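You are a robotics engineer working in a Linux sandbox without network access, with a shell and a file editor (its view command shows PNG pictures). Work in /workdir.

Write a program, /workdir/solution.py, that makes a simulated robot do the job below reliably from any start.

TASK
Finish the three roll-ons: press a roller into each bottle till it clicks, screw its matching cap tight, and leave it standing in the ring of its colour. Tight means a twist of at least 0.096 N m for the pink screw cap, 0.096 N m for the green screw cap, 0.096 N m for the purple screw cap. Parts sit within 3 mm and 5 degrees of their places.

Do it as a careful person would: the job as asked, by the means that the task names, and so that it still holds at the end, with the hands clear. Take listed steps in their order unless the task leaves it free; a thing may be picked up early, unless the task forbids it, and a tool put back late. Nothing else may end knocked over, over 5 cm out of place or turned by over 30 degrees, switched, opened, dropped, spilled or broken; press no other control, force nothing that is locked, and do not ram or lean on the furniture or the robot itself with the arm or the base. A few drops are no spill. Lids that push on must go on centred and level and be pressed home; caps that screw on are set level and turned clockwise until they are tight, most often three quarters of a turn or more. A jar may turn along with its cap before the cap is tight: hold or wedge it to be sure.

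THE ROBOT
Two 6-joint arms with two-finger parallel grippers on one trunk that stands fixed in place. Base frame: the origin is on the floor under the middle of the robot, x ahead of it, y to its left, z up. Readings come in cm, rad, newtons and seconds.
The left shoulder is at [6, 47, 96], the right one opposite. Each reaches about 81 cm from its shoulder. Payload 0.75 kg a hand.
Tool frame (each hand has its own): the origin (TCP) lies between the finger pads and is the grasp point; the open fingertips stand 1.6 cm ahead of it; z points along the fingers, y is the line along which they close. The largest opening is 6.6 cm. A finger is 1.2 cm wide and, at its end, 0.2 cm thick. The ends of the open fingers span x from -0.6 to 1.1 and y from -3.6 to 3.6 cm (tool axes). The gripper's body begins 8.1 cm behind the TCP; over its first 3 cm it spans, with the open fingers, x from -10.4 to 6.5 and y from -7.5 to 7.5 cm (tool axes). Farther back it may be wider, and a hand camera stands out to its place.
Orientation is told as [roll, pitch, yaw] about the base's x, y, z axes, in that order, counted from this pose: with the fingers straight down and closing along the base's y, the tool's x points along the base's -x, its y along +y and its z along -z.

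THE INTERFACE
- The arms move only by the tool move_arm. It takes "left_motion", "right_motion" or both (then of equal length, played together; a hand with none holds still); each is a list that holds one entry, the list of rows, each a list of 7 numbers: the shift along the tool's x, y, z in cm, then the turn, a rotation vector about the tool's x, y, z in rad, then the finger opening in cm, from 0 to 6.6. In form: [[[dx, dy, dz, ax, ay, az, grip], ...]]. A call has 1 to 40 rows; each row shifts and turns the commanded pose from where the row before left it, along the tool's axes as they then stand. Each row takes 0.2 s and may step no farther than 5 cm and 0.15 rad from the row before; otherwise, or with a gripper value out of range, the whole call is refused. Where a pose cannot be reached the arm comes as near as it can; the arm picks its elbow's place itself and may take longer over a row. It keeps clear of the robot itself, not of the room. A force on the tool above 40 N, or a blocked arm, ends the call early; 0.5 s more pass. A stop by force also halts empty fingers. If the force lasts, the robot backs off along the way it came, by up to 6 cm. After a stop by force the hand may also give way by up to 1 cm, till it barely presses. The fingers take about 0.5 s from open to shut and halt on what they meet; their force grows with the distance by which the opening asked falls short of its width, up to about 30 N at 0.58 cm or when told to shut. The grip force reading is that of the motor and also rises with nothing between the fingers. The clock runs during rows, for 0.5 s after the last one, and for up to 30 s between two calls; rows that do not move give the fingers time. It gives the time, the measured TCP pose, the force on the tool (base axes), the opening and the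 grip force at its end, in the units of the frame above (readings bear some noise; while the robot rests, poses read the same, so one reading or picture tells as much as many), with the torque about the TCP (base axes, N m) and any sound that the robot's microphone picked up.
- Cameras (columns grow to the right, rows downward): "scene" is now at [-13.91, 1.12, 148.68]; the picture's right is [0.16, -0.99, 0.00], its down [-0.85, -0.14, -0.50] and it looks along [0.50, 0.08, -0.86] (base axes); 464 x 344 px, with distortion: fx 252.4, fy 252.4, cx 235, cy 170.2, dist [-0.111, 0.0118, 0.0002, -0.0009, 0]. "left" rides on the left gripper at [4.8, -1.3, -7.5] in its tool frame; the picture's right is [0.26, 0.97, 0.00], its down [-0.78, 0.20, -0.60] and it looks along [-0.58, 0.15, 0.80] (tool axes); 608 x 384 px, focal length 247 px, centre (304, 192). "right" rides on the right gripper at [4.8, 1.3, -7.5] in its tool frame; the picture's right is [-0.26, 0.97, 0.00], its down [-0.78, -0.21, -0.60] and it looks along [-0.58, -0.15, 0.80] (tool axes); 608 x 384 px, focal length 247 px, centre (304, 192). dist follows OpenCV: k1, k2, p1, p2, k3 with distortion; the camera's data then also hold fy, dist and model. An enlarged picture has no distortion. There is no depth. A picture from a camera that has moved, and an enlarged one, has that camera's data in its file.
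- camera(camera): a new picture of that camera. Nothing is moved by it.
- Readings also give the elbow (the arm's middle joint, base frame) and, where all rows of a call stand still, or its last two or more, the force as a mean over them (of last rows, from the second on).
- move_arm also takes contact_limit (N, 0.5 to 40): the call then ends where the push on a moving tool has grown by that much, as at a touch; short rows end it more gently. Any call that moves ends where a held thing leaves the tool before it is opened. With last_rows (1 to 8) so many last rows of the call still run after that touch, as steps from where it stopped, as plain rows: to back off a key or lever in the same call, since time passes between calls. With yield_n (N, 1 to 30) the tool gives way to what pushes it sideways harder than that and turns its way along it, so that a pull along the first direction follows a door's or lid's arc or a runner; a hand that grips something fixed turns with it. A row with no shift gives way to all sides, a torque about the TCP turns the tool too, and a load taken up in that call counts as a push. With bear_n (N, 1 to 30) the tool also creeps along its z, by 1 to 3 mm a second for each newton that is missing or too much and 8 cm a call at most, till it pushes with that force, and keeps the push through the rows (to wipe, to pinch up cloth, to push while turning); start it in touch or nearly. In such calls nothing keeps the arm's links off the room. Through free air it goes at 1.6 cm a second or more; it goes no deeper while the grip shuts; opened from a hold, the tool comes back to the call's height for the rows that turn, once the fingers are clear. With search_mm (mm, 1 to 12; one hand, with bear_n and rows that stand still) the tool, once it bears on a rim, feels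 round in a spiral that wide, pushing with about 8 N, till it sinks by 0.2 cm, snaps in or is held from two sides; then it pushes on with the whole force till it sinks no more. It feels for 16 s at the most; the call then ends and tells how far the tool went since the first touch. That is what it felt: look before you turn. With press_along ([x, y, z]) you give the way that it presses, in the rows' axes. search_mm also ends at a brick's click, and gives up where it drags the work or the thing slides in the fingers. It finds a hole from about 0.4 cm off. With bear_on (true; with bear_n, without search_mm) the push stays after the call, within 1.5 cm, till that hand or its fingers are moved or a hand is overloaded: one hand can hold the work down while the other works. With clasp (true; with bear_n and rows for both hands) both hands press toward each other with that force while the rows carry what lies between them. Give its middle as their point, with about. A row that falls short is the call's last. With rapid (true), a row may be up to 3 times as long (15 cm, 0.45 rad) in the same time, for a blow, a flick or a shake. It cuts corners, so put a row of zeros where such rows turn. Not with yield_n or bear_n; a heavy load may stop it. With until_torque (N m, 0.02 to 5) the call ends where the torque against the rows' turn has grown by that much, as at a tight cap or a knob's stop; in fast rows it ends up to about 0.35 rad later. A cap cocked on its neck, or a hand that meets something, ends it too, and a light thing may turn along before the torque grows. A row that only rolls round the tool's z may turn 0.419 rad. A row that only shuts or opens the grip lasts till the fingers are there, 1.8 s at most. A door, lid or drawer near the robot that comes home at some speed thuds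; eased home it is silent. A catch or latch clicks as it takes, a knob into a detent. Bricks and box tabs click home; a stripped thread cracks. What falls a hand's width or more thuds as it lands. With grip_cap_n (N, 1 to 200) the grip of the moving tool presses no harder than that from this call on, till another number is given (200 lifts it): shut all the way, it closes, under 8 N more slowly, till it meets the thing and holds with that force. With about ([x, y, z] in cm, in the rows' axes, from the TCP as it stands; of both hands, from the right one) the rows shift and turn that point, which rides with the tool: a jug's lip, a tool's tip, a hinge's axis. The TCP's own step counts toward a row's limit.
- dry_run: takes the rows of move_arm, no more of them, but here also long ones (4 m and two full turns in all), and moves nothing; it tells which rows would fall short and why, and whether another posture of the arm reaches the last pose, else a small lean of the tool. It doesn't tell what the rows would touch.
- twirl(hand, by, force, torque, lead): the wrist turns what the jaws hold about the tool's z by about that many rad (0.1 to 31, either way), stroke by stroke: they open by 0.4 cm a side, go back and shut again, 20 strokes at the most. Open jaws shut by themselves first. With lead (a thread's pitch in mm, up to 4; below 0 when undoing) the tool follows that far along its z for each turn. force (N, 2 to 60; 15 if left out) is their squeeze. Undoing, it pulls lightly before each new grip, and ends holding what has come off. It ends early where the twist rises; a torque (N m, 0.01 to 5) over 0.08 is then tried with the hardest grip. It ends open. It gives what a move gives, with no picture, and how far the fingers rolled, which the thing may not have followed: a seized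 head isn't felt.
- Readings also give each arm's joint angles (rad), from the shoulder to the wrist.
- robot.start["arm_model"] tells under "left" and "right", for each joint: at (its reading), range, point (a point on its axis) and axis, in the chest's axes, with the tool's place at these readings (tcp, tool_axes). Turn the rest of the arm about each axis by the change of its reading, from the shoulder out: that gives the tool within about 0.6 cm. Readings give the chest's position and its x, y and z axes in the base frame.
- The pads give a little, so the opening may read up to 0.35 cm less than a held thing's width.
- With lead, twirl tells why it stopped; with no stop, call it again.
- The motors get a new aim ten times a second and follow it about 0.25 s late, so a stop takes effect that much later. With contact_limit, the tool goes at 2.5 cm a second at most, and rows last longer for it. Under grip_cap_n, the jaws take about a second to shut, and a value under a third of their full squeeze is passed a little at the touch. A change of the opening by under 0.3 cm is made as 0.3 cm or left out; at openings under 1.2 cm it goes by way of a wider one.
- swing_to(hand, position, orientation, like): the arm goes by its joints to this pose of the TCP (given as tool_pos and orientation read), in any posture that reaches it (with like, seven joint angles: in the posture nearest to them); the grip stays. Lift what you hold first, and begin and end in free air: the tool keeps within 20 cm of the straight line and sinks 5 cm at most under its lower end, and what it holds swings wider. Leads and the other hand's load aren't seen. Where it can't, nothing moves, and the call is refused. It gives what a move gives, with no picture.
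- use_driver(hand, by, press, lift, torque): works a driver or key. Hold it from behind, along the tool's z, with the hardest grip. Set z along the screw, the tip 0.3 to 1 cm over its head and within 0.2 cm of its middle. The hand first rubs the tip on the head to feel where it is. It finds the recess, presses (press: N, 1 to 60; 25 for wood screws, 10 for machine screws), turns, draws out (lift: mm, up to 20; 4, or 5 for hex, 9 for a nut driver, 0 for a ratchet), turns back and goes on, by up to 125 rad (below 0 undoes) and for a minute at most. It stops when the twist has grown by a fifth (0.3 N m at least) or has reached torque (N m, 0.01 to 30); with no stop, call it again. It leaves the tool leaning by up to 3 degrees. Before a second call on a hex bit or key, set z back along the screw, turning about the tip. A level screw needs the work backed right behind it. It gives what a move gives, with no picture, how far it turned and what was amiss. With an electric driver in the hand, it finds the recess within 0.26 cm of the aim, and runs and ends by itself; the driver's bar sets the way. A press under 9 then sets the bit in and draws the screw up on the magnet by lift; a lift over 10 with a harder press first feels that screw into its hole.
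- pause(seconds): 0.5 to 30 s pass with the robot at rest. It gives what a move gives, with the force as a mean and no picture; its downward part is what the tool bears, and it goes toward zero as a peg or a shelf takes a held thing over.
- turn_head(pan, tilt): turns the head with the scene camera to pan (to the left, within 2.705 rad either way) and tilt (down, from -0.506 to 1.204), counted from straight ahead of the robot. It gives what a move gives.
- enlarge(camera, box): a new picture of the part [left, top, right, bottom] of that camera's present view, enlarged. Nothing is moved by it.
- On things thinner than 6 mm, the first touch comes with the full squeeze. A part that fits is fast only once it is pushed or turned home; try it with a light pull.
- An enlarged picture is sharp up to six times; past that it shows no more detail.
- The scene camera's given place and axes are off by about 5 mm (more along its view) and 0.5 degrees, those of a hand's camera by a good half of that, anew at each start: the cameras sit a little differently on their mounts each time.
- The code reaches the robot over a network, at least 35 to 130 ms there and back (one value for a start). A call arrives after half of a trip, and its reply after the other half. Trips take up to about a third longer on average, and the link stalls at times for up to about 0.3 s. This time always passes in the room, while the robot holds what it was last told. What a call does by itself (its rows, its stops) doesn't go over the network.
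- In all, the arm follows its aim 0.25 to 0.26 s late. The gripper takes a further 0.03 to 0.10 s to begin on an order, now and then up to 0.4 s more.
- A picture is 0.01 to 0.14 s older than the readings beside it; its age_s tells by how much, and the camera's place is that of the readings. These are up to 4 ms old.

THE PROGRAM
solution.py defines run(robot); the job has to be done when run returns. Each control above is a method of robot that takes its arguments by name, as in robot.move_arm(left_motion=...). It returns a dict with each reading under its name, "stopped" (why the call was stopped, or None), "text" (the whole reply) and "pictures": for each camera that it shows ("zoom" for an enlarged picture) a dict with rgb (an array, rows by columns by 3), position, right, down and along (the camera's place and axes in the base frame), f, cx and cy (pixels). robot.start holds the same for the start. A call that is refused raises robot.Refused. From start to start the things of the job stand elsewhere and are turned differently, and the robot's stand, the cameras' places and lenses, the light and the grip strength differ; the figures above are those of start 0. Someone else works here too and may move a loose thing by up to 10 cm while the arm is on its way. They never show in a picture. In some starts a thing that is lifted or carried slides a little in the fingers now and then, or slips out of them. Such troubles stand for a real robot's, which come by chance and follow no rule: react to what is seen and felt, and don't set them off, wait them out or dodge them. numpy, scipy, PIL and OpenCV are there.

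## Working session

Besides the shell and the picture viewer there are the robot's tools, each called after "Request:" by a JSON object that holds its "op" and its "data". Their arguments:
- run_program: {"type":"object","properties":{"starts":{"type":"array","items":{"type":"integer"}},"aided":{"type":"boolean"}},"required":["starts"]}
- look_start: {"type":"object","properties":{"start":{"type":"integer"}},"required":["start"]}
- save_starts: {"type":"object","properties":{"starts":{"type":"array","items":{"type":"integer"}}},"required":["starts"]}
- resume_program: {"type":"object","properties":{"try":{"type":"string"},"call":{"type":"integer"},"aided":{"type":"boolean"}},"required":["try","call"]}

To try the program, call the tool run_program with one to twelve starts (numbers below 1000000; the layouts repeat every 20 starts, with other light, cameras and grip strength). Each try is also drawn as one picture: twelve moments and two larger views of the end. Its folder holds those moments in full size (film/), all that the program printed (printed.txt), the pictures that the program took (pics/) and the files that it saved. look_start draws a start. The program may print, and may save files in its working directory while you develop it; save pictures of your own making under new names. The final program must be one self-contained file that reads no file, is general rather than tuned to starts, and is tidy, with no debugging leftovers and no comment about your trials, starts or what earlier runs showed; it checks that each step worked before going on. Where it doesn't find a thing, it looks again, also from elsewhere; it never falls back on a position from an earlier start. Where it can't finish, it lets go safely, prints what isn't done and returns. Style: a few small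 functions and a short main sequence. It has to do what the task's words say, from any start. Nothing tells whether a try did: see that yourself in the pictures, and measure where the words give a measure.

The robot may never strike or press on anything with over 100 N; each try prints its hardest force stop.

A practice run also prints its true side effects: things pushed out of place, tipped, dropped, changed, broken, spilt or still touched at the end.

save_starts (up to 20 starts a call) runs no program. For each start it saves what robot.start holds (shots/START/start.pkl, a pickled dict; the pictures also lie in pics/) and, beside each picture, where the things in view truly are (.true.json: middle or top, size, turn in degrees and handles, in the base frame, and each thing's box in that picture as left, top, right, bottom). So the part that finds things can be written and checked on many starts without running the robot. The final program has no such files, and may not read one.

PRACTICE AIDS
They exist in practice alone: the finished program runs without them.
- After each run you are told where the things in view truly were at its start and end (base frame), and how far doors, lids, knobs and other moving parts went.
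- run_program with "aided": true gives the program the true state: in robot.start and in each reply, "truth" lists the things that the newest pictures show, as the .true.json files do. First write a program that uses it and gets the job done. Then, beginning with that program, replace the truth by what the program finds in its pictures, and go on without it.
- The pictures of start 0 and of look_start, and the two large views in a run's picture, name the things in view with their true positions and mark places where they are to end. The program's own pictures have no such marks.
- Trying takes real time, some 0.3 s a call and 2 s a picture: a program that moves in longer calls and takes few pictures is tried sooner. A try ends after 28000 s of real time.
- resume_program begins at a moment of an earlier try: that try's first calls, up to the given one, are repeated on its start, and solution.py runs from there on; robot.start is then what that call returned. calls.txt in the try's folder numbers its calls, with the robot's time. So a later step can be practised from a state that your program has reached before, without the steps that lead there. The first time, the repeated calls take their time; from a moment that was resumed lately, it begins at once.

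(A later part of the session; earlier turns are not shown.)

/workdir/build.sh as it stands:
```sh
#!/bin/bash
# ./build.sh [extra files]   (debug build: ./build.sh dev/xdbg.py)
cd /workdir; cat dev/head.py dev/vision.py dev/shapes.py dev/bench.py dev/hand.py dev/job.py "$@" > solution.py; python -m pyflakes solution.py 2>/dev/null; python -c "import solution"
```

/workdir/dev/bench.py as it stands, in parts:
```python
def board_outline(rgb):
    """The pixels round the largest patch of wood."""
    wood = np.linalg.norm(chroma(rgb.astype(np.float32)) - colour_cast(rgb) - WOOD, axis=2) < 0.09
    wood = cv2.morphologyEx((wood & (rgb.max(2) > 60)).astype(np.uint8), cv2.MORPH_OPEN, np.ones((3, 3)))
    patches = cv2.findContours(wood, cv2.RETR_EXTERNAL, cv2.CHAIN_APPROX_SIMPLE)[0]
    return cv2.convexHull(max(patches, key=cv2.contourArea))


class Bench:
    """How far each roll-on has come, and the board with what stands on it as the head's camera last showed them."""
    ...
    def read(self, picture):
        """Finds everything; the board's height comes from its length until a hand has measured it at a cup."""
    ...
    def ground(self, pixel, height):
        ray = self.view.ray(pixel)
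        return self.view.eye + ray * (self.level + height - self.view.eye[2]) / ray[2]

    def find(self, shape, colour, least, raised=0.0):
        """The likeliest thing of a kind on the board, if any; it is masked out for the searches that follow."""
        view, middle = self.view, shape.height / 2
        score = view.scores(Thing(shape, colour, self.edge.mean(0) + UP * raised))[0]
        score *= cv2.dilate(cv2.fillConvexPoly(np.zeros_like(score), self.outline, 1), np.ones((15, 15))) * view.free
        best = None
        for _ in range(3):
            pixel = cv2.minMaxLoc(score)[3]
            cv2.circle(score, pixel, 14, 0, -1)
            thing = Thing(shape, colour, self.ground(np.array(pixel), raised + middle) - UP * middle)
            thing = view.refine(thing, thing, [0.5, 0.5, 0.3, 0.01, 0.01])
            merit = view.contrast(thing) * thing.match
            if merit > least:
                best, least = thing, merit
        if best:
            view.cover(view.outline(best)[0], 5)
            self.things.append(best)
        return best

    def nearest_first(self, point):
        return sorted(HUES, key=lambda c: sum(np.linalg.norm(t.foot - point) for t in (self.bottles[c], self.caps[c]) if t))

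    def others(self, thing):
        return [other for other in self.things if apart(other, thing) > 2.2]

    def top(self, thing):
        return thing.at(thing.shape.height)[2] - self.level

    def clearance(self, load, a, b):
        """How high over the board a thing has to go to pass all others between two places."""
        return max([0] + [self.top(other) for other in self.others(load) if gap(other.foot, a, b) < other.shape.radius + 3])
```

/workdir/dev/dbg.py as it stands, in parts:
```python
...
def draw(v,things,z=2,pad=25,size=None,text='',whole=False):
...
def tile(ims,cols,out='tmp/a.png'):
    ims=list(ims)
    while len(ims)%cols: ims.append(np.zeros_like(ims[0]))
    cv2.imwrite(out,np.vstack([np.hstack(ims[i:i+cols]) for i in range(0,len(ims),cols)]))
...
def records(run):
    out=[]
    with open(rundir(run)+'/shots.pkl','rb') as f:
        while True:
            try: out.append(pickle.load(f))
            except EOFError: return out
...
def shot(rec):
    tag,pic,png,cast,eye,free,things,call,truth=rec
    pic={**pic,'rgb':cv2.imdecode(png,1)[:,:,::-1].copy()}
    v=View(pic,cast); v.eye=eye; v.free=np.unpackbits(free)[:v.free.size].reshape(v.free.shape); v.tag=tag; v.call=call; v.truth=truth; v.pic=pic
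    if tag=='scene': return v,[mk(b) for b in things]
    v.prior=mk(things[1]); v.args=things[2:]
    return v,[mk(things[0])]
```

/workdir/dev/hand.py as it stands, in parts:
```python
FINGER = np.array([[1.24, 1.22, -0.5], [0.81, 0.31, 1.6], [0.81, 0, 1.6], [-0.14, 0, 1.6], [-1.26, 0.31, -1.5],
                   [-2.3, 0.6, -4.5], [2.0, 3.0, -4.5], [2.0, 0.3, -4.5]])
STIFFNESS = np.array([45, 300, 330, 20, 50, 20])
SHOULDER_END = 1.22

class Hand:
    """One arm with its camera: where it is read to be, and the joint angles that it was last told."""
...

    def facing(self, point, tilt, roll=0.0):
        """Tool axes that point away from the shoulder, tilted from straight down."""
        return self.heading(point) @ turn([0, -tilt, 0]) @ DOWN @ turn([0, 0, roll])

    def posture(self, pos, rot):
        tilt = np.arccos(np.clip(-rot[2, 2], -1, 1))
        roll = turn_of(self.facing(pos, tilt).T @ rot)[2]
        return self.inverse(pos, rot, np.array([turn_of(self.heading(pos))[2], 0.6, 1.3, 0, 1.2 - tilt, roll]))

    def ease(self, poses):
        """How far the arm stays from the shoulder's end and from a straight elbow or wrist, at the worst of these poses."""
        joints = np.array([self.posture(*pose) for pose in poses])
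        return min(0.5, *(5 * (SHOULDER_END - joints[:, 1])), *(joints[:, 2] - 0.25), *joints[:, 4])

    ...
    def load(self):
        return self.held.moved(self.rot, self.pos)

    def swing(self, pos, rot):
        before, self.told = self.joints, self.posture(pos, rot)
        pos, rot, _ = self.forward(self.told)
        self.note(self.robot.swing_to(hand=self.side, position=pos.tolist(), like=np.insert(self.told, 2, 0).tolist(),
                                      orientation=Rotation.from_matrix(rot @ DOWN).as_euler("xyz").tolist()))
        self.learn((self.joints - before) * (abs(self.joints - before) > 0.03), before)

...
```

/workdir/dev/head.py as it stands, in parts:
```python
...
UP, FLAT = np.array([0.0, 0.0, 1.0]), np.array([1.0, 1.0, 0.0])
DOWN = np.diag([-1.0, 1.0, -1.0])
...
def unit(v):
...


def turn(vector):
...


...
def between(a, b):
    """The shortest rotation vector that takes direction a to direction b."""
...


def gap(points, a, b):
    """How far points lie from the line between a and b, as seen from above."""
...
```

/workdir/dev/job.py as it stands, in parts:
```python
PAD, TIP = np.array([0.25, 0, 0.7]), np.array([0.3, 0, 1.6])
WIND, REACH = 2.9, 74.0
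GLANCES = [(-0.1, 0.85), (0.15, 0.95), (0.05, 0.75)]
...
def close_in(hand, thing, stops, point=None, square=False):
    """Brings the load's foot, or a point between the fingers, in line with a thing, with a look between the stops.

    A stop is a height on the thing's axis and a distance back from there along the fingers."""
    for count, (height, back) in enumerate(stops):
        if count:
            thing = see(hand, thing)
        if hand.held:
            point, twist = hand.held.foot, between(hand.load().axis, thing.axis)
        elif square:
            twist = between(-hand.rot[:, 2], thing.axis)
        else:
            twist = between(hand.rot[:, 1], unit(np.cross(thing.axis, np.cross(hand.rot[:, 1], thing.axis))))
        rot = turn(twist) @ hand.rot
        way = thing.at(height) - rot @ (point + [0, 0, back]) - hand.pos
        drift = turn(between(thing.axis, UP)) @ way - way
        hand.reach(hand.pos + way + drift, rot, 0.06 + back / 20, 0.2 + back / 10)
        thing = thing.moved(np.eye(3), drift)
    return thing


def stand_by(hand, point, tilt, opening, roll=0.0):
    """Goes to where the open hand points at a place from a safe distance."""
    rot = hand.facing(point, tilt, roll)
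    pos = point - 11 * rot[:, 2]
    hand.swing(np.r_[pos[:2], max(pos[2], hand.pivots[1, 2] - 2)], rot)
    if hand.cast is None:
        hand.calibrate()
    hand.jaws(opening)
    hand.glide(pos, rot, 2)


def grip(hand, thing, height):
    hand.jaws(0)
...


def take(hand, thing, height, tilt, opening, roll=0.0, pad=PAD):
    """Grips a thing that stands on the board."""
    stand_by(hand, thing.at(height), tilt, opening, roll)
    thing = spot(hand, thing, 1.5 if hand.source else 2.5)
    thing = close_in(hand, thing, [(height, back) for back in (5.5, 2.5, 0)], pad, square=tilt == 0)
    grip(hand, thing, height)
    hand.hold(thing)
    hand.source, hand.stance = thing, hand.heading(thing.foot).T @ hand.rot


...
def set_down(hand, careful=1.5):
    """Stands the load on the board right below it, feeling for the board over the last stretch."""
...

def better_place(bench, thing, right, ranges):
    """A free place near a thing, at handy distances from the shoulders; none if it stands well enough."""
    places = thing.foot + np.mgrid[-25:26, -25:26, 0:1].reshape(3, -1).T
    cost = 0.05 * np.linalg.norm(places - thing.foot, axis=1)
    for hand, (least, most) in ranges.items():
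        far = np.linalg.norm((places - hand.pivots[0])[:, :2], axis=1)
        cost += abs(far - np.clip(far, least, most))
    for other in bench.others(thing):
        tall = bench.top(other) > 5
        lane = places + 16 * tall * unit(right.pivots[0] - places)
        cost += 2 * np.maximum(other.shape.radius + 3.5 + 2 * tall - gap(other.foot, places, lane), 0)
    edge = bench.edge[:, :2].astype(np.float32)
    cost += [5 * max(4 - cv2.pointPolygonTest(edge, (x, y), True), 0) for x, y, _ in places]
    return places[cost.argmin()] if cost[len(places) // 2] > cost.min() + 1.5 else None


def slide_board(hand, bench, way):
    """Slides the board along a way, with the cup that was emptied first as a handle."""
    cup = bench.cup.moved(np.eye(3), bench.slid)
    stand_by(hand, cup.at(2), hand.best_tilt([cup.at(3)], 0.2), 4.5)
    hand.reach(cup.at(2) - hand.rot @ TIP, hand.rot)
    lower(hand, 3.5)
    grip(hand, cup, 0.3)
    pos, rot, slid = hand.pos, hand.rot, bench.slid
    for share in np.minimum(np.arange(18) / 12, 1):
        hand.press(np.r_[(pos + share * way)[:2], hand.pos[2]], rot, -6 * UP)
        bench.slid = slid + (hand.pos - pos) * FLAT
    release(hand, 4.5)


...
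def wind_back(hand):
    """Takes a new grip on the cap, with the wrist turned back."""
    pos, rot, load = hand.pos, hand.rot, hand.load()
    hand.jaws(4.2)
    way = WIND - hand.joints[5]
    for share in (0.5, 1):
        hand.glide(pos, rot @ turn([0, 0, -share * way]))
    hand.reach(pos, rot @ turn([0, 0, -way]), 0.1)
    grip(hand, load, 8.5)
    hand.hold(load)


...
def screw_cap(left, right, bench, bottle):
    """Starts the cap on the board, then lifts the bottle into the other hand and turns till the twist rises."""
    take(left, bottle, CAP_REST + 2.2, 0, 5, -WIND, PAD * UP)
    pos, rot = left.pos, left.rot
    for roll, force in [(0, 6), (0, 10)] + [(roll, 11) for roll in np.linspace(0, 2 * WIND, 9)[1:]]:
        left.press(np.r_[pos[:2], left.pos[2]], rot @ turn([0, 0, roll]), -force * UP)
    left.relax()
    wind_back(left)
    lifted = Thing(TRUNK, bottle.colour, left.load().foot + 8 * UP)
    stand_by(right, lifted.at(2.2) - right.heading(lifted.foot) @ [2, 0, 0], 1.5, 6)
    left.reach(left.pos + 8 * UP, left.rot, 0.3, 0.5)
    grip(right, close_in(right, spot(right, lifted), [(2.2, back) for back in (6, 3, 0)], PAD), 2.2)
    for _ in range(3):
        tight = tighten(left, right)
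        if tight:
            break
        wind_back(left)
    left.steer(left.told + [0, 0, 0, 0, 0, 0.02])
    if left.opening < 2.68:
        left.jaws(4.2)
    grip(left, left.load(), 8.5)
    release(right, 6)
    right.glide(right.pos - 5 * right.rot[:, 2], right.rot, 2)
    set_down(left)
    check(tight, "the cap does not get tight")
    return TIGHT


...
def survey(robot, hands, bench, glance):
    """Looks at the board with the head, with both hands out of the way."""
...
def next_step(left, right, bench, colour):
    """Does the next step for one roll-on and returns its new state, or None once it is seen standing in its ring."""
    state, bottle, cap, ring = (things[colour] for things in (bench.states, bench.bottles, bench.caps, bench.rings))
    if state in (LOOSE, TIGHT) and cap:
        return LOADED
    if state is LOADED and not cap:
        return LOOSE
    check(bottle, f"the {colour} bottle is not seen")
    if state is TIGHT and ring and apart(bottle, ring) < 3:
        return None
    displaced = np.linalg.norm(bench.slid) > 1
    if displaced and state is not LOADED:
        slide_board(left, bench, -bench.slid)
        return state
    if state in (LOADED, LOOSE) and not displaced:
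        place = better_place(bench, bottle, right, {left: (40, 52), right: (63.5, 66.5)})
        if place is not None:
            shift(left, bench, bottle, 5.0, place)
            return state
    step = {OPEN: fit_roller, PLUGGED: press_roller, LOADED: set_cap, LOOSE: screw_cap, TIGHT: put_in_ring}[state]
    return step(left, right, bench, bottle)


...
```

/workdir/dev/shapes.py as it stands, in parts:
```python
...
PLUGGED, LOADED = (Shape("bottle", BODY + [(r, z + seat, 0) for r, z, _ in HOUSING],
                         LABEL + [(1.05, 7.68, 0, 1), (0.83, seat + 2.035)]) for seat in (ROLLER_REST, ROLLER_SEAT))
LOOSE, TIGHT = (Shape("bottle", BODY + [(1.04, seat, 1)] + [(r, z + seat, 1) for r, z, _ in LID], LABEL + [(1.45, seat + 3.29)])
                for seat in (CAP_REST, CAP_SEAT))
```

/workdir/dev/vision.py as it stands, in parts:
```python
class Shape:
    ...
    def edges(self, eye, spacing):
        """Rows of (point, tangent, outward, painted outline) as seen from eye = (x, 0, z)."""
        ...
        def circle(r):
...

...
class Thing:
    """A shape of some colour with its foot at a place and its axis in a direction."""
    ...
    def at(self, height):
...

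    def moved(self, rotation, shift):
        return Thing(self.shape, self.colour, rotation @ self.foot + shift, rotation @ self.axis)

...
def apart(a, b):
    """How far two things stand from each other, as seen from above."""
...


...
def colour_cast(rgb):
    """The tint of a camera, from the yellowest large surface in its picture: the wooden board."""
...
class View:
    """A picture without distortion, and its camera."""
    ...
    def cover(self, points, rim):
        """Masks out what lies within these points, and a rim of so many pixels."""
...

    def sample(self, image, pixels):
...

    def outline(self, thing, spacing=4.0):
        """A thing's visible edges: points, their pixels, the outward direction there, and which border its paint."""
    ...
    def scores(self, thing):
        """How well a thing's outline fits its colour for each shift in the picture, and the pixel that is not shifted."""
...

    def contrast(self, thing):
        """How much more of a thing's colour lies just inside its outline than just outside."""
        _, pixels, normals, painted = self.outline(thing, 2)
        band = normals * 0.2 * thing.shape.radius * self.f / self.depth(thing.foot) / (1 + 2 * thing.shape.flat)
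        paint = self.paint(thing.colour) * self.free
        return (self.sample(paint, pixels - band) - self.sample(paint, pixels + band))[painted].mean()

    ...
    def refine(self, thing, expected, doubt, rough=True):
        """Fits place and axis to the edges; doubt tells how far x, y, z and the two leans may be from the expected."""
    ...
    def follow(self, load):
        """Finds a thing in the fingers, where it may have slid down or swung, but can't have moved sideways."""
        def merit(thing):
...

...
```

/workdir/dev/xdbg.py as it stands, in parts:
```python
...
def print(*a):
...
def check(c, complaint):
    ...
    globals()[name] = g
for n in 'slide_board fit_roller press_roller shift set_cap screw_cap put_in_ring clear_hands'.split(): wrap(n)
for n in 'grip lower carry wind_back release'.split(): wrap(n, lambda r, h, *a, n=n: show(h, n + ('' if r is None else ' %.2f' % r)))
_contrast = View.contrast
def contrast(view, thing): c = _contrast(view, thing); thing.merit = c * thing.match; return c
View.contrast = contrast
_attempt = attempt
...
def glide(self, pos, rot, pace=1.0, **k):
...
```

```bash
cd /workdir && cp -r dev old/ctx7/dev_before_standup && python - <<'E'
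def sub(f,a,b):
    s=open(f).read(); assert s.count(a)==1,(f,a,s.count(a)); open(f,'w').write(s.replace(a,b))
sub('dev/vision.py','''    def moved(self, rotation, shift):''','''    def lies(self):
        return self.axis[2] < 0.5

    def moved(self, rotation, shift):''')
sub('dev/vision.py','''    def contrast(self, thing):
        """How much more of a thing's colour lies just inside its outline than just outside."""''','''    def merit(self, thing):
        """How much more of a thing's colour lies just inside its outline than outside, weighted by the fit of its edges."""''')
sub('dev/vision.py','''return (self.sample(paint, pixels - band) - self.sample(paint, pixels + band))[painted].mean()''','''return thing.match * (self.sample(paint, pixels - band) - self.sample(paint, pixels + band))[painted].mean()''')
s=open('dev/bench.py').read()
a,b=s.index('    def find(self'),s.index('    def nearest_first')
s=s[:a]+'''    def candidates(self, shape, colour, height, axis, lean, count):
        """Things of a kind with their middle at a height over the board, fitted to where their colour shows best."""
        view, half = self.view, axis * shape.height / 2
        score = view.scores(Thing(shape, colour, self.edge.mean(0) + UP * height - half, axis))[0]
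        score *= cv2.dilate(cv2.fillConvexPoly(np.zeros_like(score), self.outline, 1), np.ones((15, 15))) * view.free
        for _ in range(count):
            pixel = cv2.minMaxLoc(score)[3]
            cv2.circle(score, pixel, 14, 0, -1)
            thing = Thing(shape, colour, self.ground(np.array(pixel), height) - half, axis)
            yield view.refine(thing, thing, [0.5, 0.5, 0.3, lean, lean])

    def find(self, shape, colour, least, raised=0.0):
        """The likeliest thing of a kind on the board, if any; it is masked out for the searches that follow."""
        best = max(self.candidates(shape, colour, raised + shape.height / 2, UP, 0.01, 3), key=self.view.merit)
        if shape in (LOOSE, TIGHT) and self.view.merit(best) < 0.4:
            for angle in np.radians(range(0, 360, 15)):
                best = max(best, *self.candidates(shape, colour, shape.radius, turn(UP * angle)[0], 0.07, 1), key=self.view.merit)
        if self.view.merit(best) < least:
            return None
        self.view.cover(self.view.outline(best)[0], 5)
        self.things.append(best)
        return best

'''+s[b:]
s=s.replace('''    def clearance(self''','''    def room(self, thing, points):
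        """How far these points stay from all but one thing."""
        return min([5] + [np.maximum(gap(points, other.foot, other.at(other.shape.height)) - other.shape.radius,
                                     points[:, 2] - self.level - self.top(other)).min() for other in self.others(thing)])

    def clearance(self''')
open('dev/bench.py','w').write(s)

sub('dev/hand.py','''STIFFNESS =''','''BULK = np.vstack([np.mgrid[-10.4:6.5:7j, -7.5:7.5:7j, -8.1:-8.1:1j].reshape(3, -1).T,
                  FINGER + [0, 2.2, 0], FINGER * [1, -1, 1] - [0, 2.2, 0]])
STIFFNESS =''')
sub('dev/hand.py','SHOULDER_END = 1.22','SHOULDER_END, ROLL_END = 1.22, 3.05')
sub('dev/hand.py','''def facing(self, point, tilt, roll=0.0):''','''def facing(self, point, tilt):''')
sub('dev/hand.py',''' @ DOWN @ turn([0, 0, roll])''',''' @ DOWN''')
sub('dev/hand.py','''stays from the shoulder's end and from''','''stays from its joints' ends and from''')
sub('dev/hand.py','''        joints = np.array([self.posture(*pose) for pose in poses])
        return min(0.5, *(5 * (SHOULDER_END - joints[:, 1])), *(joints[:, 2] - 0.25), *joints[:, 4])''','''        _, shoulder, elbow, _, wrist, roll = np.transpose([self.posture(*pose) for pose in poses])
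        return min(0.5, *(5 * (SHOULDER_END - shoulder)), *(elbow - 0.25), *wrist, *(ROLL_END - abs(roll)))''')

J='dev/job.py'
sub(J,'''drift = turn(between(thing.axis, UP)) @ way - way''','''drift = (turn(between(thing.axis, UP)) @ way - way) * (not thing.lies())''')
sub(J,'''def stand_by(hand, point, tilt, opening, roll=0.0):''','''def stand_by(hand, point, tilt, opening, twist=np.eye(3)):''')
sub(J,'''rot = hand.facing(point, tilt, roll)''','''rot = hand.facing(point, tilt) @ twist''')
sub(J,'''def take(hand, thing, height, tilt, opening, roll=0.0, pad=PAD):
    """Grips a thing that stands on the board."""
    stand_by(hand, thing.at(height), tilt, opening, roll)''','''def take(hand, thing, height, tilt, opening, twist=np.eye(3), pad=PAD):
    """Grips a thing on the board, at a height along its axis."""
    stand_by(hand, thing.at(height), tilt, opening, twist)''')
sub(J,'square=tilt == 0)','square=tilt == 0 and not thing.lies())')
sub(J,'0, 5, -WIND, PAD * UP)','0, 5, turn(-WIND * UP), PAD * UP)')
sub(J,'''def better_place(bench, thing, right, ranges):
    """A free place near a thing, at handy distances from the shoulders; none if it stands well enough."""''','''def better_place(bench, thing, taker, ranges):
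    """A place near a thing, free for one hand and at handy distances from the shoulders; none if it stands well enough."""''')
sub(J,'unit(right.pivots[0] - places)','unit(taker.pivots[0] - places)')
sub(J,'''def slide_board(''','''def stand_up(hands, bench, bottle):
    """Takes a bottle that has fallen over by its cap, turns it upright and stands it on a free place."""
    def comfort(hand, rot):
        return min(hand.ease([(point, rot), (point - 17 * rot[:, 2], rot)]), bench.room(bottle, point + (BULK - TIP) @ rot.T) / 4)

    point, along = bottle.at(CAP_GRIP), unit(bottle.axis * FLAT)
    over = np.array([-along, np.cross(UP, along), -UP]).T
    hand, rot = max(((hand, over @ turn([lean, 0, 0]) @ turn([0, nod, 0])) for hand in hands
                     for lean in (0, -0.15, 0.15, -0.3, 0.3) for nod in (0.3, 0.45, 0.2)), key=lambda choice: comfort(*choice))
    check(comfort(hand, rot) > 0, f"{bottle} lies where no hand can take it")
    take(hand, bottle, CAP_GRIP, 0, 4.4, hand.facing(point, 0).T @ rot, (PAD + TIP) / 2)
    place = better_place(bench, bottle, hand, {hand: (44, 60)})
    place = (bottle.foot if place is None else place) * FLAT + UP * (hand.source.at(CAP_GRIP)[2] - bottle.shape.radius)
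    hand.glide(hand.pos + 14 * UP, hand.rot, 1.5)
    rot = hand.facing(place, np.arccos(-hand.held.axis[2]))
    rot = turn(between(rot @ hand.held.axis, UP)) @ rot
    hand.source = Thing(bottle.shape, bottle.colour, place)
    hand.swing(place + 12 * UP - rot @ hand.held.foot, rot)
    set_down(hand, 3)


def slide_board(''')
sub(J,'WIND, REACH = 2.9, 74.0','WIND, REACH, CAP_GRIP = 2.9, 74.0, 8.5')
sub(J,'grip(hand, load, 8.5)','grip(hand, load, CAP_GRIP)')
sub(J,'grip(left, left.load(), 8.5)','grip(left, left.load(), CAP_GRIP)')
sub(J,'''    if state is TIGHT and ring and apart(bottle, ring) < 3:''','''    if bottle.lies():
        stand_up((left, right), bench, bottle)
        return state
    if state is TIGHT and ring and apart(bottle, ring) < 3:''')
sub(J,'''    if state in (LOADED, LOOSE) and not displaced:
        place = better_place(bench, bottle, right, {left: (40, 52), right: (63.5, 66.5)})''','''    if state in (LOADED, LOOSE, TIGHT) and not displaced:
        place = better_place(bench, bottle, right, {right: (61, 69)} if state is TIGHT else {left: (40, 52), right: (63.5, 66.5)})''')
sub('dev/xdbg.py','''_contrast = View.contrast
def contrast(view, thing): c = _contrast(view, thing); thing.merit = c * thing.match; return c
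View.contrast = contrast''','''_merit = View.merit
def vmerit(view, thing): thing.merit = _merit(view, thing); return thing.merit
View.merit = vmerit''')
sub('dev/xdbg.py',"'slide_board fit_roller","'stand_up slide_board fit_roller")
E
cat > tmp/q10.py <<'E'
import os; os.environ['OMP_NUM_THREADS']='1'
for f in 'head vision shapes bench hand job dbg'.split(): exec(open(f'dev/{f}.py').read())
import re,time
class R: start=pickle.load(open('shots/0/start.pkl','rb'))
left,right=[Hand(R,s) for s in ('left','right')]
S=records('053_start60'); ims=[]
for i in (111,112,113):
    v,T=shot(S[i]); b=Bench(); b.states.update(purple=None,pink=TIGHT); t0=time.time(); b.read(v.pic); t=b.bottles['pink']
    print(i,t and (t.at(3.8),t.axis,t.match,View(v.pic,colour_cast(v.pic['rgb'])).merit(t)),time.time()-t0)
    ims.append(draw(View(v.pic,0),[t],size=(400,400)))
tile(ims,3)
n=k=0
for d in sorted(glob.glob('runs/05[23]_*')):
    S=records(d[5:]); L=open(d+'/log.txt').read()
    for i,c in re.findall(r'#(\d+) c\d+ survey[^\n]*\n(?: +true[^\n]*\n)*== put_in_ring call \d+ cpu \d+ the (\w+)',L):
        v,T=shot(S[int(i)]); b=Bench(); b.things=T; b.view=v; t=[t for t in T if t.colour==c and t.shape is TIGHT][0]; b.level=t.foot[2]
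        b.edge=np.array([b.ground(p,0) for p in board_outline(v.pic['rgb'])[:,0]])
        p=better_place(b,t,right,{right:(61,69)}); n+=1
        if p is not None: k+=1; print(d,c,t.foot,p)
print(k,n)
E
python tmp/q10.py
```

```text
111 (array([37.22,  4.8 , 78.02]), array([-0.29, -0.96, -0.02]), np.float64(0.6904761904761905), np.float64(0.5318908061777906)) 3.3831560611724854
112 (array([37.  ,  4.79, 77.85]), array([-0.31, -0.95, -0.01]), np.float64(0.75), np.float64(0.5975749114206533)) 3.3849141597747803
113 (array([37.12,  4.86, 78.05]), array([-0.3 , -0.96, -0.01]), np.float64(0.7352941176470589), np.float64(0.5741492839250542)) 3.3950977325439453
0 55
```

View /workdir/tmp/a.png

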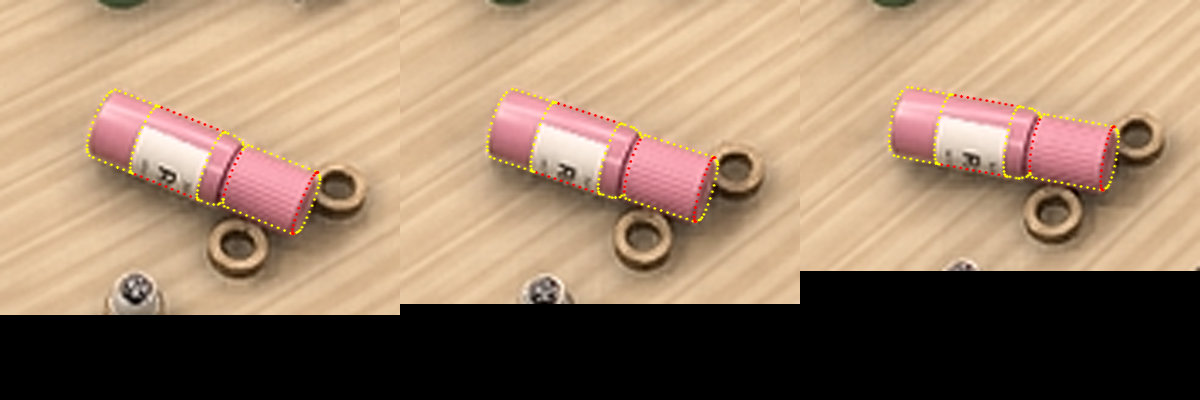

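```bash
cd /workdir && cat build.sh && wc -l dev/*.py && cat dev/head.py dev/vision.py dev/shapes.py
```

```text
#!/bin/bash
# ./build.sh [extra files]   (debug build: ./build.sh dev/xdbg.py)
cd /workdir; cat dev/head.py dev/vision.py dev/shapes.py dev/bench.py dev/hand.py dev/job.py "$@" > solution.py; python -m pyflakes solution.py 2>/dev/null; python -c "import solution"
    36 dev/base0.py
    77 dev/bench.py
    26 dev/calib.py
    37 dev/dbg.py
    11 dev/e1.py
    25 dev/e10.py
    11 dev/e11.py
    38 dev/e12.py
     8 dev/e13.py
    23 dev/e14.py
     9 dev/e15.py
    22 dev/e2.py
    21 dev/e3.py
    27 dev/e4.py
    37 dev/e5.py
    14 dev/e6.py
    51 dev/e7.py
   107 dev/e8.py
    22 dev/e9.py
   215 dev/hand.py
    42 dev/head.py
    22 dev/jarm0.py
   444 dev/job.py
    19 dev/kin0.py
    90 dev/lib1.py
    10 dev/mont.py
    24 dev/shapes.py
   260 dev/vision.py
   127 dev/xdbg.py
  1855 total
import cv2
import numpy as np
from scipy.ndimage import gaussian_filter1d, map_coordinates
from scipy.spatial.transform import Rotation

UP, FLAT = np.array([0.0, 0.0, 1.0]), np.array([1.0, 1.0, 0.0])
DOWN = np.diag([-1.0, 1.0, -1.0])
HUES = {"purple": 58, "green": -132, "pink": 7}
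WOOD = np.array([0.09, -0.19])


class Trouble(Exception):
    """A step did not go as it should."""


def check(condition, complaint):
    if not condition:
        raise Trouble(complaint)


def unit(v):
    return v / np.maximum(np.linalg.norm(v, axis=-1, keepdims=True), 1e-9)


def turn(vector):
    return Rotation.from_rotvec(vector).as_matrix()


def turn_of(matrix):
    return Rotation.from_matrix(matrix).as_rotvec()


def between(a, b):
    """The shortest rotation vector that takes direction a to direction b."""
    return unit(np.cross(a, b)) * np.arctan2(np.linalg.norm(np.cross(a, b)), a @ b)


def gap(points, a, b):
    """How far points lie from the line between a and b, as seen from above."""
    points, way = (points - a)[..., :2], (b - a)[..., :2]
    share = np.clip((points * way).sum(-1) / ((way * way).sum(-1) + 1e-9), 0, 1)
    return np.linalg.norm(points - share[..., None] * way, axis=-1)


class Shape:
    """A round body: its profile (radius, height, painted) from foot to top, and circles that show on it."""

    def __init__(self, name, profile, marks=(), dish=0.0):
        self.r, self.z, self.paint = np.array(profile, float).T
        self.z = self.z + 1e-5 * np.arange(len(self.z))
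        self.name, self.marks, self.dish = name, marks, dish
        self.height, self.radius, self.flat = self.z[-1], self.r.max(), self.z[-1] < 0.1

    def hit(self, points, directions):
        """Which rays, given in the body's own axes, pass through it, and the paint that they meet."""
        p = points[:, None] + directions[:, None] * np.geomspace(0.05, 16, 90)[:, None]
        reach = np.interp(p[..., 2], self.z, self.r - 0.015, left=-1, right=-1)
        inside = (np.hypot(p[..., 0], p[..., 1]) < reach) & (p[..., 2] < self.height - self.dish)
        heights = p[np.arange(len(p)), inside.argmax(1), 2]
        return inside.any(1), inside.any(1) * self.paint[np.searchsorted(self.z, heights) - 1]

    def edges(self, eye, spacing):
        """Rows of (point, tangent, outward, painted outline) as seen from eye = (x, 0, z)."""
        normals = unit(np.c_[np.diff(self.z), -np.diff(self.r)])
        rows = []

        def add(r, z, phi, along, normal, paint):
            r, z, phi = np.broadcast_arrays(r, z, phi)
            c, s, one = np.cos(phi), np.sin(phi), np.ones(len(phi))
            tangent = np.c_[-s, c, 0 * s] if along is None else np.c_[along[0] * c, along[0] * s, along[1] * one]
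            rows.append(np.c_[r * c, r * s, z, tangent, normal[0] * c, normal[0] * s, normal[1] * one, paint * one])

        def circle(r):
            return np.linspace(-np.pi, np.pi, max(12, int(2 * np.pi * r / spacing)), endpoint=False)

        for i, (nr, nz) in enumerate(normals):
            r, z, length = self.r[i], self.z[i], np.hypot(self.r[i + 1] - self.r[i], self.z[i + 1] - self.z[i])
            cosine = (r - nz / nr * (eye[2] - z)) / eye[0]
            if abs(cosine) < 1 and length > spacing / 2:
                t = np.arange(spacing / 2, length, spacing)
                for side in (1, -1):
                    add(r - nz * t, z + nr * t, side * np.arccos(cosine), (-nz, nr), (nr, nz), self.paint[i])
            if i and r > 0:
                phi = circle(r)
                facing = [n[0] * (eye[0] * np.cos(phi) - r) + n[1] * (eye[2] - z) > 0 for n in normals[i - 1:i + 1]]
                add(r, z, phi[facing[0] != facing[1]], None, normals[i - 1] + normals[i], self.paint[i - 1:i + 1].max())
        for r, z, *away in self.marks:
            add(r, z, circle(r), None, away or (1, 0), 2 if away else np.nan)
        rows = np.vstack(rows)
        rows = rows[~self.hit(rows[:, :3], unit(eye - rows[:, :3]))[0]]
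        rows[:, 9] -= self.hit(rows[:, :3], unit(rows[:, :3] - eye))[1]
        rows[rows[:, 9] < 0, 6:] *= -1
        return rows


class Thing:
    """A shape of some colour with its foot at a place and its axis in a direction."""

    def __init__(self, shape, colour, foot, axis=UP):
        self.shape, self.colour, self.foot, self.axis = shape, colour, np.array(foot, float), unit(np.array(axis, float))
        self.match = 0.0

    def __str__(self):
        return f"the {self.colour} {self.shape.name}"

    def at(self, height):
        return self.foot + height * self.axis

    def lies(self):
        return self.axis[2] < 0.5

    def moved(self, rotation, shift):
        return Thing(self.shape, self.colour, rotation @ self.foot + shift, rotation @ self.axis)

    def axes(self, eye):
        y = unit(np.cross(self.axis, eye - self.foot + [1e-6, 2e-6, 0]))
        return np.array([np.cross(y, self.axis), y, self.axis])


def apart(a, b):
    """How far two things stand from each other, as seen from above."""
    return np.hypot(*(a.foot - b.foot)[:2])


def chroma(rgb):
    light = np.log(cv2.GaussianBlur(rgb, (0, 0), 0.8) + 8)
    return light[..., [0, 2]] - light[..., [1]]


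def colour_cast(rgb):
    """The tint of a camera, from the yellowest large surface in its picture: the wooden board."""
    tints = chroma(rgb.astype(np.float32))[rgb.max(2) > 70]
    yellow = tints @ unit(WOOD)
    counts, levels = np.histogram(yellow, 100, (-0.2, 0.8))
    share = gaussian_filter1d(counts / len(yellow), 2)
    peaks = [i for i in range(1, 99) if share[i - 1] <= share[i] > max(share[i + 1], 0.003)]
    return np.median(tints[abs(yellow - levels[peaks[-1]]) < 0.05], 0) - WOOD


class View:
    """A picture without distortion, and its camera."""

    def __init__(self, picture, cast, shift=0.0):
        self.rgb = picture["rgb"].astype(np.float32)
        self.axes = Rotation.from_matrix([picture[k] for k in ("right", "down", "along")]).as_matrix()
        self.eye = np.array(picture["position"]) + shift
        self.f, self.centre = picture["f"], np.array([picture["cx"], picture["cy"]]) - 0.5
        self.tint = chroma(self.rgb) - cast
        self.free = np.ones(self.rgb.shape[:2], np.uint8)

    def project(self, points):
        p = (points - self.eye) @ self.axes.T
        return p[..., :2] / np.maximum(p[..., 2:], 0.5) * self.f + self.centre

    def ray(self, pixel):
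        return np.append((pixel - self.centre) / self.f, 1) @ self.axes

    def depth(self, point):
        return (point - self.eye) @ self.axes[2]

    def paint(self, colour):
        """How much each pixel looks like that colour, from 0 to 1; pink fades in strong light, so a pale trace counts for more."""
        a, b = self.tint[..., 0], self.tint[..., 1]
        if colour == "white":
            return np.clip((0.32 - np.hypot(a, b)) / 0.2, -1, 1)
        c, s = np.cos(np.radians(HUES[colour])), np.sin(np.radians(HUES[colour]))
        gain = np.interp(self.rgb.min(2), [170, 230, 250], [1, 3, 0]).astype(np.float32) if colour == "pink" else 1
        return np.clip(((a * c + b * s - 1.3 * abs(b * c - a * s)) * gain - 0.06) / 0.12, 0, 1)

    def stain(self, colour):
        """Like paint, but it takes in the parts of a thing that mirror the board."""
        if colour == "white":
            return self.paint(colour)
        away = unit(WOOD[::-1] * [-1, 1]) * (-1 if colour == "green" else 1)
        return np.clip((self.tint @ away - 0.04) / 0.16, 0, 1)

    def cover(self, points, rim):
        """Masks out what lies within these points, and a rim of so many pixels."""
        hull = cv2.convexHull(np.rint(self.project(points)).astype(np.int32))
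        cv2.fillConvexPoly(self.free, hull, 0)
        cv2.polylines(self.free, [hull], True, 0, int(rim))

    def sample(self, image, pixels):
        return map_coordinates(image, np.moveaxis(pixels, -1, 0)[::-1], order=1, mode="constant")

    def outline(self, thing, spacing=4.0):
        """A thing's visible edges: points, their pixels, the outward direction there, and which border its paint."""
        axes = thing.axes(self.eye)
        size = max(self.depth(thing.at(thing.shape.height / 2)), 3) / self.f
        rows = thing.shape.edges(axes @ (self.eye - thing.foot), np.clip(spacing * size, 0.03, 0.3))
        points = rows[:, :3] @ axes + thing.foot
        pixels = self.project(points)
        tangent, outward = (self.project(points + 0.01 * rows[:, k:k + 3] @ axes) - pixels for k in (3, 6))
        normals = unit(tangent)[:, ::-1] * [1, -1]
        normals *= np.where((normals * outward).sum(1) < 0, -1, 1)[:, None]
        return points, pixels, normals, rows[:, 9] > 0

    def scores(self, thing):
        """How well a thing's outline fits its colour for each shift in the picture, and the pixel that is not shifted."""
        _, pixels, normals, painted = self.outline(thing, 2)
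        pixels, normals = pixels[painted], normals[painted]
        size = thing.shape.radius * self.f / self.depth(thing.at(thing.shape.height / 2))
        shrink = min(1.0, 14 / size)
        band = 0.2 if thing.shape.flat else 0.3
        middle = self.project(thing.at(thing.shape.height / 2))
        reach = int(abs(pixels - middle).max() * shrink) + 7
        mask = np.zeros((2 * reach + 1, 2 * reach + 1), np.float32)
        for offset in (-band, -band / 2, band / 2, band):
            spots = np.rint((pixels - middle + normals * offset * size / (1 + thing.shape.flat)) * shrink).astype(int) + reach
            np.add.at(mask, (spots[:, 1], spots[:, 0]), -np.sign(offset) / (2 * len(pixels)))
        paint = cv2.resize(self.paint(thing.colour) * self.free, None, fx=shrink, fy=shrink, interpolation=cv2.INTER_AREA)
        score = cv2.filter2D(paint, -1, mask, borderType=cv2.BORDER_CONSTANT)
        return cv2.resize(score, self.free.shape[::-1], interpolation=cv2.INTER_CUBIC), middle

    def merit(self, thing):
        """How much more of a thing's colour lies just inside its outline than outside, weighted by the fit of its edges."""
        _, pixels, normals, painted = self.outline(thing, 2)
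        band = normals * 0.2 * thing.shape.radius * self.f / self.depth(thing.foot) / (1 + 2 * thing.shape.flat)
        paint = self.paint(thing.colour) * self.free
        return thing.match * (self.sample(paint, pixels - band) - self.sample(paint, pixels + band))[painted].mean()

    def search(self, thing, within):
        """The ray along which a thing's colour shows best, within so many cm of its place."""
        middle = thing.at(thing.shape.height / 2)
        depth, (rows, columns), peaks = self.depth(middle), np.indices(self.free.shape), []
        for deeper in np.array([-1, 0, 1]) * min(0.5 * within / depth, 0.12):
            score, (u, v) = self.scores(thing.moved(np.eye(3), (middle - self.eye) * deeper))
            peaks.append(cv2.minMaxLoc(score - 0.15 * (np.hypot(columns - u, rows - v) * depth / self.f / within) ** 4)[1::2])
        return self.ray(np.array(max(peaks)[1]))

    def nearest_edges(self, pixels, normals, reach, paint, painted, rough):
        """How far out along each normal the best edge lies, how strong it is, and whether it is in plain view."""
        steps = np.arange(-np.ceil(reach) - 5, np.ceil(reach) + 6)
        sideways = normals[:, None, None, ::-1] * [1, -1] * np.array([-1.5, 0, 1.5])[:, None]
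        spots = pixels[:, None, None] + normals[:, None, None] * steps[:, None, None] + sideways

        def slope(layer, blur):
            return gaussian_filter1d(self.sample(layer, spots).mean(2), blur, order=1)

        border = np.maximum(-slope(paint, 1.6), 0) / 0.06
        strength = border if rough else np.linalg.norm([slope(self.rgb[..., k], 1.0) for k in range(3)], axis=0) / 3
        crest = (strength >= np.roll(strength, 1, 1)) & (strength >= np.roll(strength, -1, 1)) & (abs(steps) <= reach + 0.5)
        merit = crest * np.sqrt(strength) * np.exp(-0.5 * (steps / reach) ** 2)
        merit[painted] *= np.clip(border[painted], 0.1, 1)
        n, k = np.arange(len(pixels)), np.clip(merit.argmax(1), 1, len(steps) - 2)
        before, peak, after = (strength[n, k + d] for d in (-1, 0, 1))
        found = steps[k] + np.clip(0.5 * (before - after) / np.minimum(before - 2 * peak + after, -1e-6), -0.5, 0.5)
        clear = self.sample(self.free, pixels + normals * found[:, None]) * self.sample(self.free, pixels) > 0
        return found, np.clip(peak - 0.3, 0, 1) * (merit[n, k] > 0) * clear, clear

    def refine(self, thing, expected, doubt, rough=True):
        """Fits place and axis to the edges; doubt tells how far x, y, z and the two leans may be from the expected."""
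        height = thing.shape.height / 2
        size = thing.shape.radius * self.f / self.depth(thing.at(height))
        paint = self.stain(thing.colour)
        for stage, reach in enumerate([0.25, 0.18, 0.12, 0.08] * rough + [0.08, 0.06, 0.04, 0.03, 0.03], -4 * rough):
            reach = max(size * reach, 1.5)
            points, pixels, normals, painted = self.outline(thing)
            if stage < 0:
                points, pixels, normals, painted = points[painted], pixels[painted], normals[painted], painted[painted]
            found, weight, clear = self.nearest_edges(pixels, normals, reach, paint, painted, stage < 0)
            middle, across = thing.at(height), thing.axes(self.eye)[:2]
            ways = [*np.eye(3), *(np.cross(a, points - middle) for a in across)]
            slope = np.array([((self.project(points + 1e-3 * w) - pixels) * normals).sum(1) / 1e-3 for w in ways]).T
            hold = np.array(doubt) ** -2.0 * (0.05 * size ** 2 if stage < 0 else 4)
            back = np.r_[expected.at(height) - middle, across @ between(thing.axis, expected.axis)]
            step = np.zeros(5)
            for spread in np.geomspace(reach, max(reach / 4, 0.6), 6):
                w = weight / (1 + ((found - slope @ step) / spread) ** 2) ** 2
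                step = np.linalg.solve(slope.T * w @ slope + np.diag(hold), slope.T * w @ found + hold * back)
            axis = turn(step[3:] @ across) @ thing.axis
            thing = Thing(thing.shape, thing.colour, middle + step[:3] - height * axis, axis)
        close = abs(found - slope @ step) < max(1.0, 0.015 * size)
        thing.match = (close * (weight > 0.2)).sum() / max(clear.sum(), 0.35 * len(clear), 1)
        return thing

    def locate(self, thing, within, rise, lean):
        """Finds a thing that may be off by within across, by rise in height and by lean (rad), from several starts."""
        ray, middle = self.search(thing, within), thing.at(thing.shape.height / 2)
        doubt = np.array([within, within, rise, lean, lean])
        spread = np.linalg.norm(ray / doubt[:3]) ** -1
        depth = ray / doubt[:3] ** 2 @ (middle - self.eye) * spread ** 2
        starts = [thing.moved(np.eye(3), self.eye + ray * (depth + k * spread) - middle) for k in (0, -0.8, 0.8)]
        across, top = thing.axes(self.eye)[:2], starts[0].at(0.8 * thing.shape.height)
        for angle in np.arange(6 * (lean > 0.04)) * np.pi / 3:
            leaning = turn(0.9 * lean * np.array([np.sin(angle), np.cos(angle)]) @ across)
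            starts.append(starts[0].moved(leaning, top - leaning @ top))
        best = max((self.refine(start, thing, doubt) for start in starts), key=lambda t: t.match)
        return self.refine(best, thing, doubt, rough=False)

    def follow(self, load):
        """Finds a thing in the fingers, where it may have slid down or swung, but can't have moved sideways."""
        def merit(thing):
            return thing.match - 0.5 * np.linalg.norm(np.cross(thing.axis, load.at(load.shape.height / 2) - thing.foot))

        best = self.refine(load, load, [0.2, 0.2, 0.5, 0.06, 0.06], rough=False)
        for slide, lean in [(0, 0.04), (0.5, 0.04), (0, 0.25)] + [(s, 0.04) for s in np.arange(1.2, load.shape.height / 2, 0.7)]:
            if best.match < 0.72:
                start = load.moved(np.eye(3), -slide * load.axis)
                found = max(self.locate(start, 0.3, 0.5, lean), self.refine(start, start, [0.2, 0.2, 0.5, 0.06, 0.06]), key=merit)
                best = found if merit(found) > merit(best) + 0.03 else best
        return best


BOARD_LENGTH, STAND_TOP, WELL_DEPTH = 64.0, 2.6, 1.5
ROLLER_REST, ROLLER_SEAT, CAP_REST, CAP_SEAT = 7.13, 6.98, 7.0, 6.55
BALL = [(0.78 * np.cos(a), 1.76 + 0.78 * np.sin(a), 1) for a in (0.6, 0.8, 1.0, 1.2, 1.4)] + [(0, 2.54, 1)]
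HOUSING = [(1.05, 0.7, 1), (1.05, 0.9, 1), (0.975, 0.94, 1), (0.975, 1.71, 1), (0.83, 2.035, 1), (0.72, 2.035, 1)] + BALL
COLLARS = [(1.05, 0.9), (0.975, 0.94), (0.83, 2.035)]
BODY = [(0, 0, 1), (1.505, 0, 1), (1.6, 0.1, 1), (1.6, 2.17, 0), (1.6, 5.39, 1), (1.6, 5.95, 1), (1.487, 6.256, 1), (1.04, 6.41, 1)]
LABEL = [(1.61, 2.17, 0, 1), (1.61, 5.39, 0, -1)]
LID = [(1.41, 0, 1), (1.45, 0.045, 1), (1.45, 3.29, 1), (1.297, 3.447, 1), (0, 3.447, 1)]

ROLLER = Shape("roller", [(0, 0, 1), (0.63, 0, 1), (0.74, 0.15, 1), (0.74, 0.7, 1)] + HOUSING, COLLARS)
CUPPED = Shape("roller", [(0, -0.2, -1), (1.3, -0.2, -1), (1.3, 0.636, -1), (1.244, 0.7, -1)] + HOUSING,
               COLLARS + [(1.3, 0.636), (1.05, 0.7, 0, -1)])
CAP = Shape("cap", [(0, 0, 1)] + LID, [(1.45, 3.29)])
RING = Shape("ring", [(0, 0, 1), (2.45, 0, 1), (2.45, 0.01, 1), (0, 0.01, 1)], [(1.858, 0.02, -1, 0)])
STAND = Shape("stand", [(0, 0, 1), (3.5, 0, 1), (3.5, STAND_TOP, 1), (0, STAND_TOP, 1)])
TRUNK = Shape("bottle", BODY + [(0, 6.41, 1)], LABEL)
OPEN = Shape("bottle", BODY + [(1.04, 7.5, 1), (1.055, 7.64, 1), (1.0, 7.68, 1), (0, 7.68, 1)],
             LABEL + [(0.748, 7.615), (1.055, 7.64)], dish=0.14)
PLUGGED, LOADED = (Shape("bottle", BODY + [(r, z + seat, 0) for r, z, _ in HOUSING],
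                         LABEL + [(1.05, 7.68, 0, 1), (0.83, seat + 2.035)]) for seat in (ROLLER_REST, ROLLER_SEAT))
LOOSE, TIGHT = (Shape("bottle", BODY + [(1.04, seat, 1)] + [(r, z + seat, 1) for r, z, _ in LID], LABEL + [(1.45, seat + 3.29)])
                for seat in (CAP_REST, CAP_SEAT))
```

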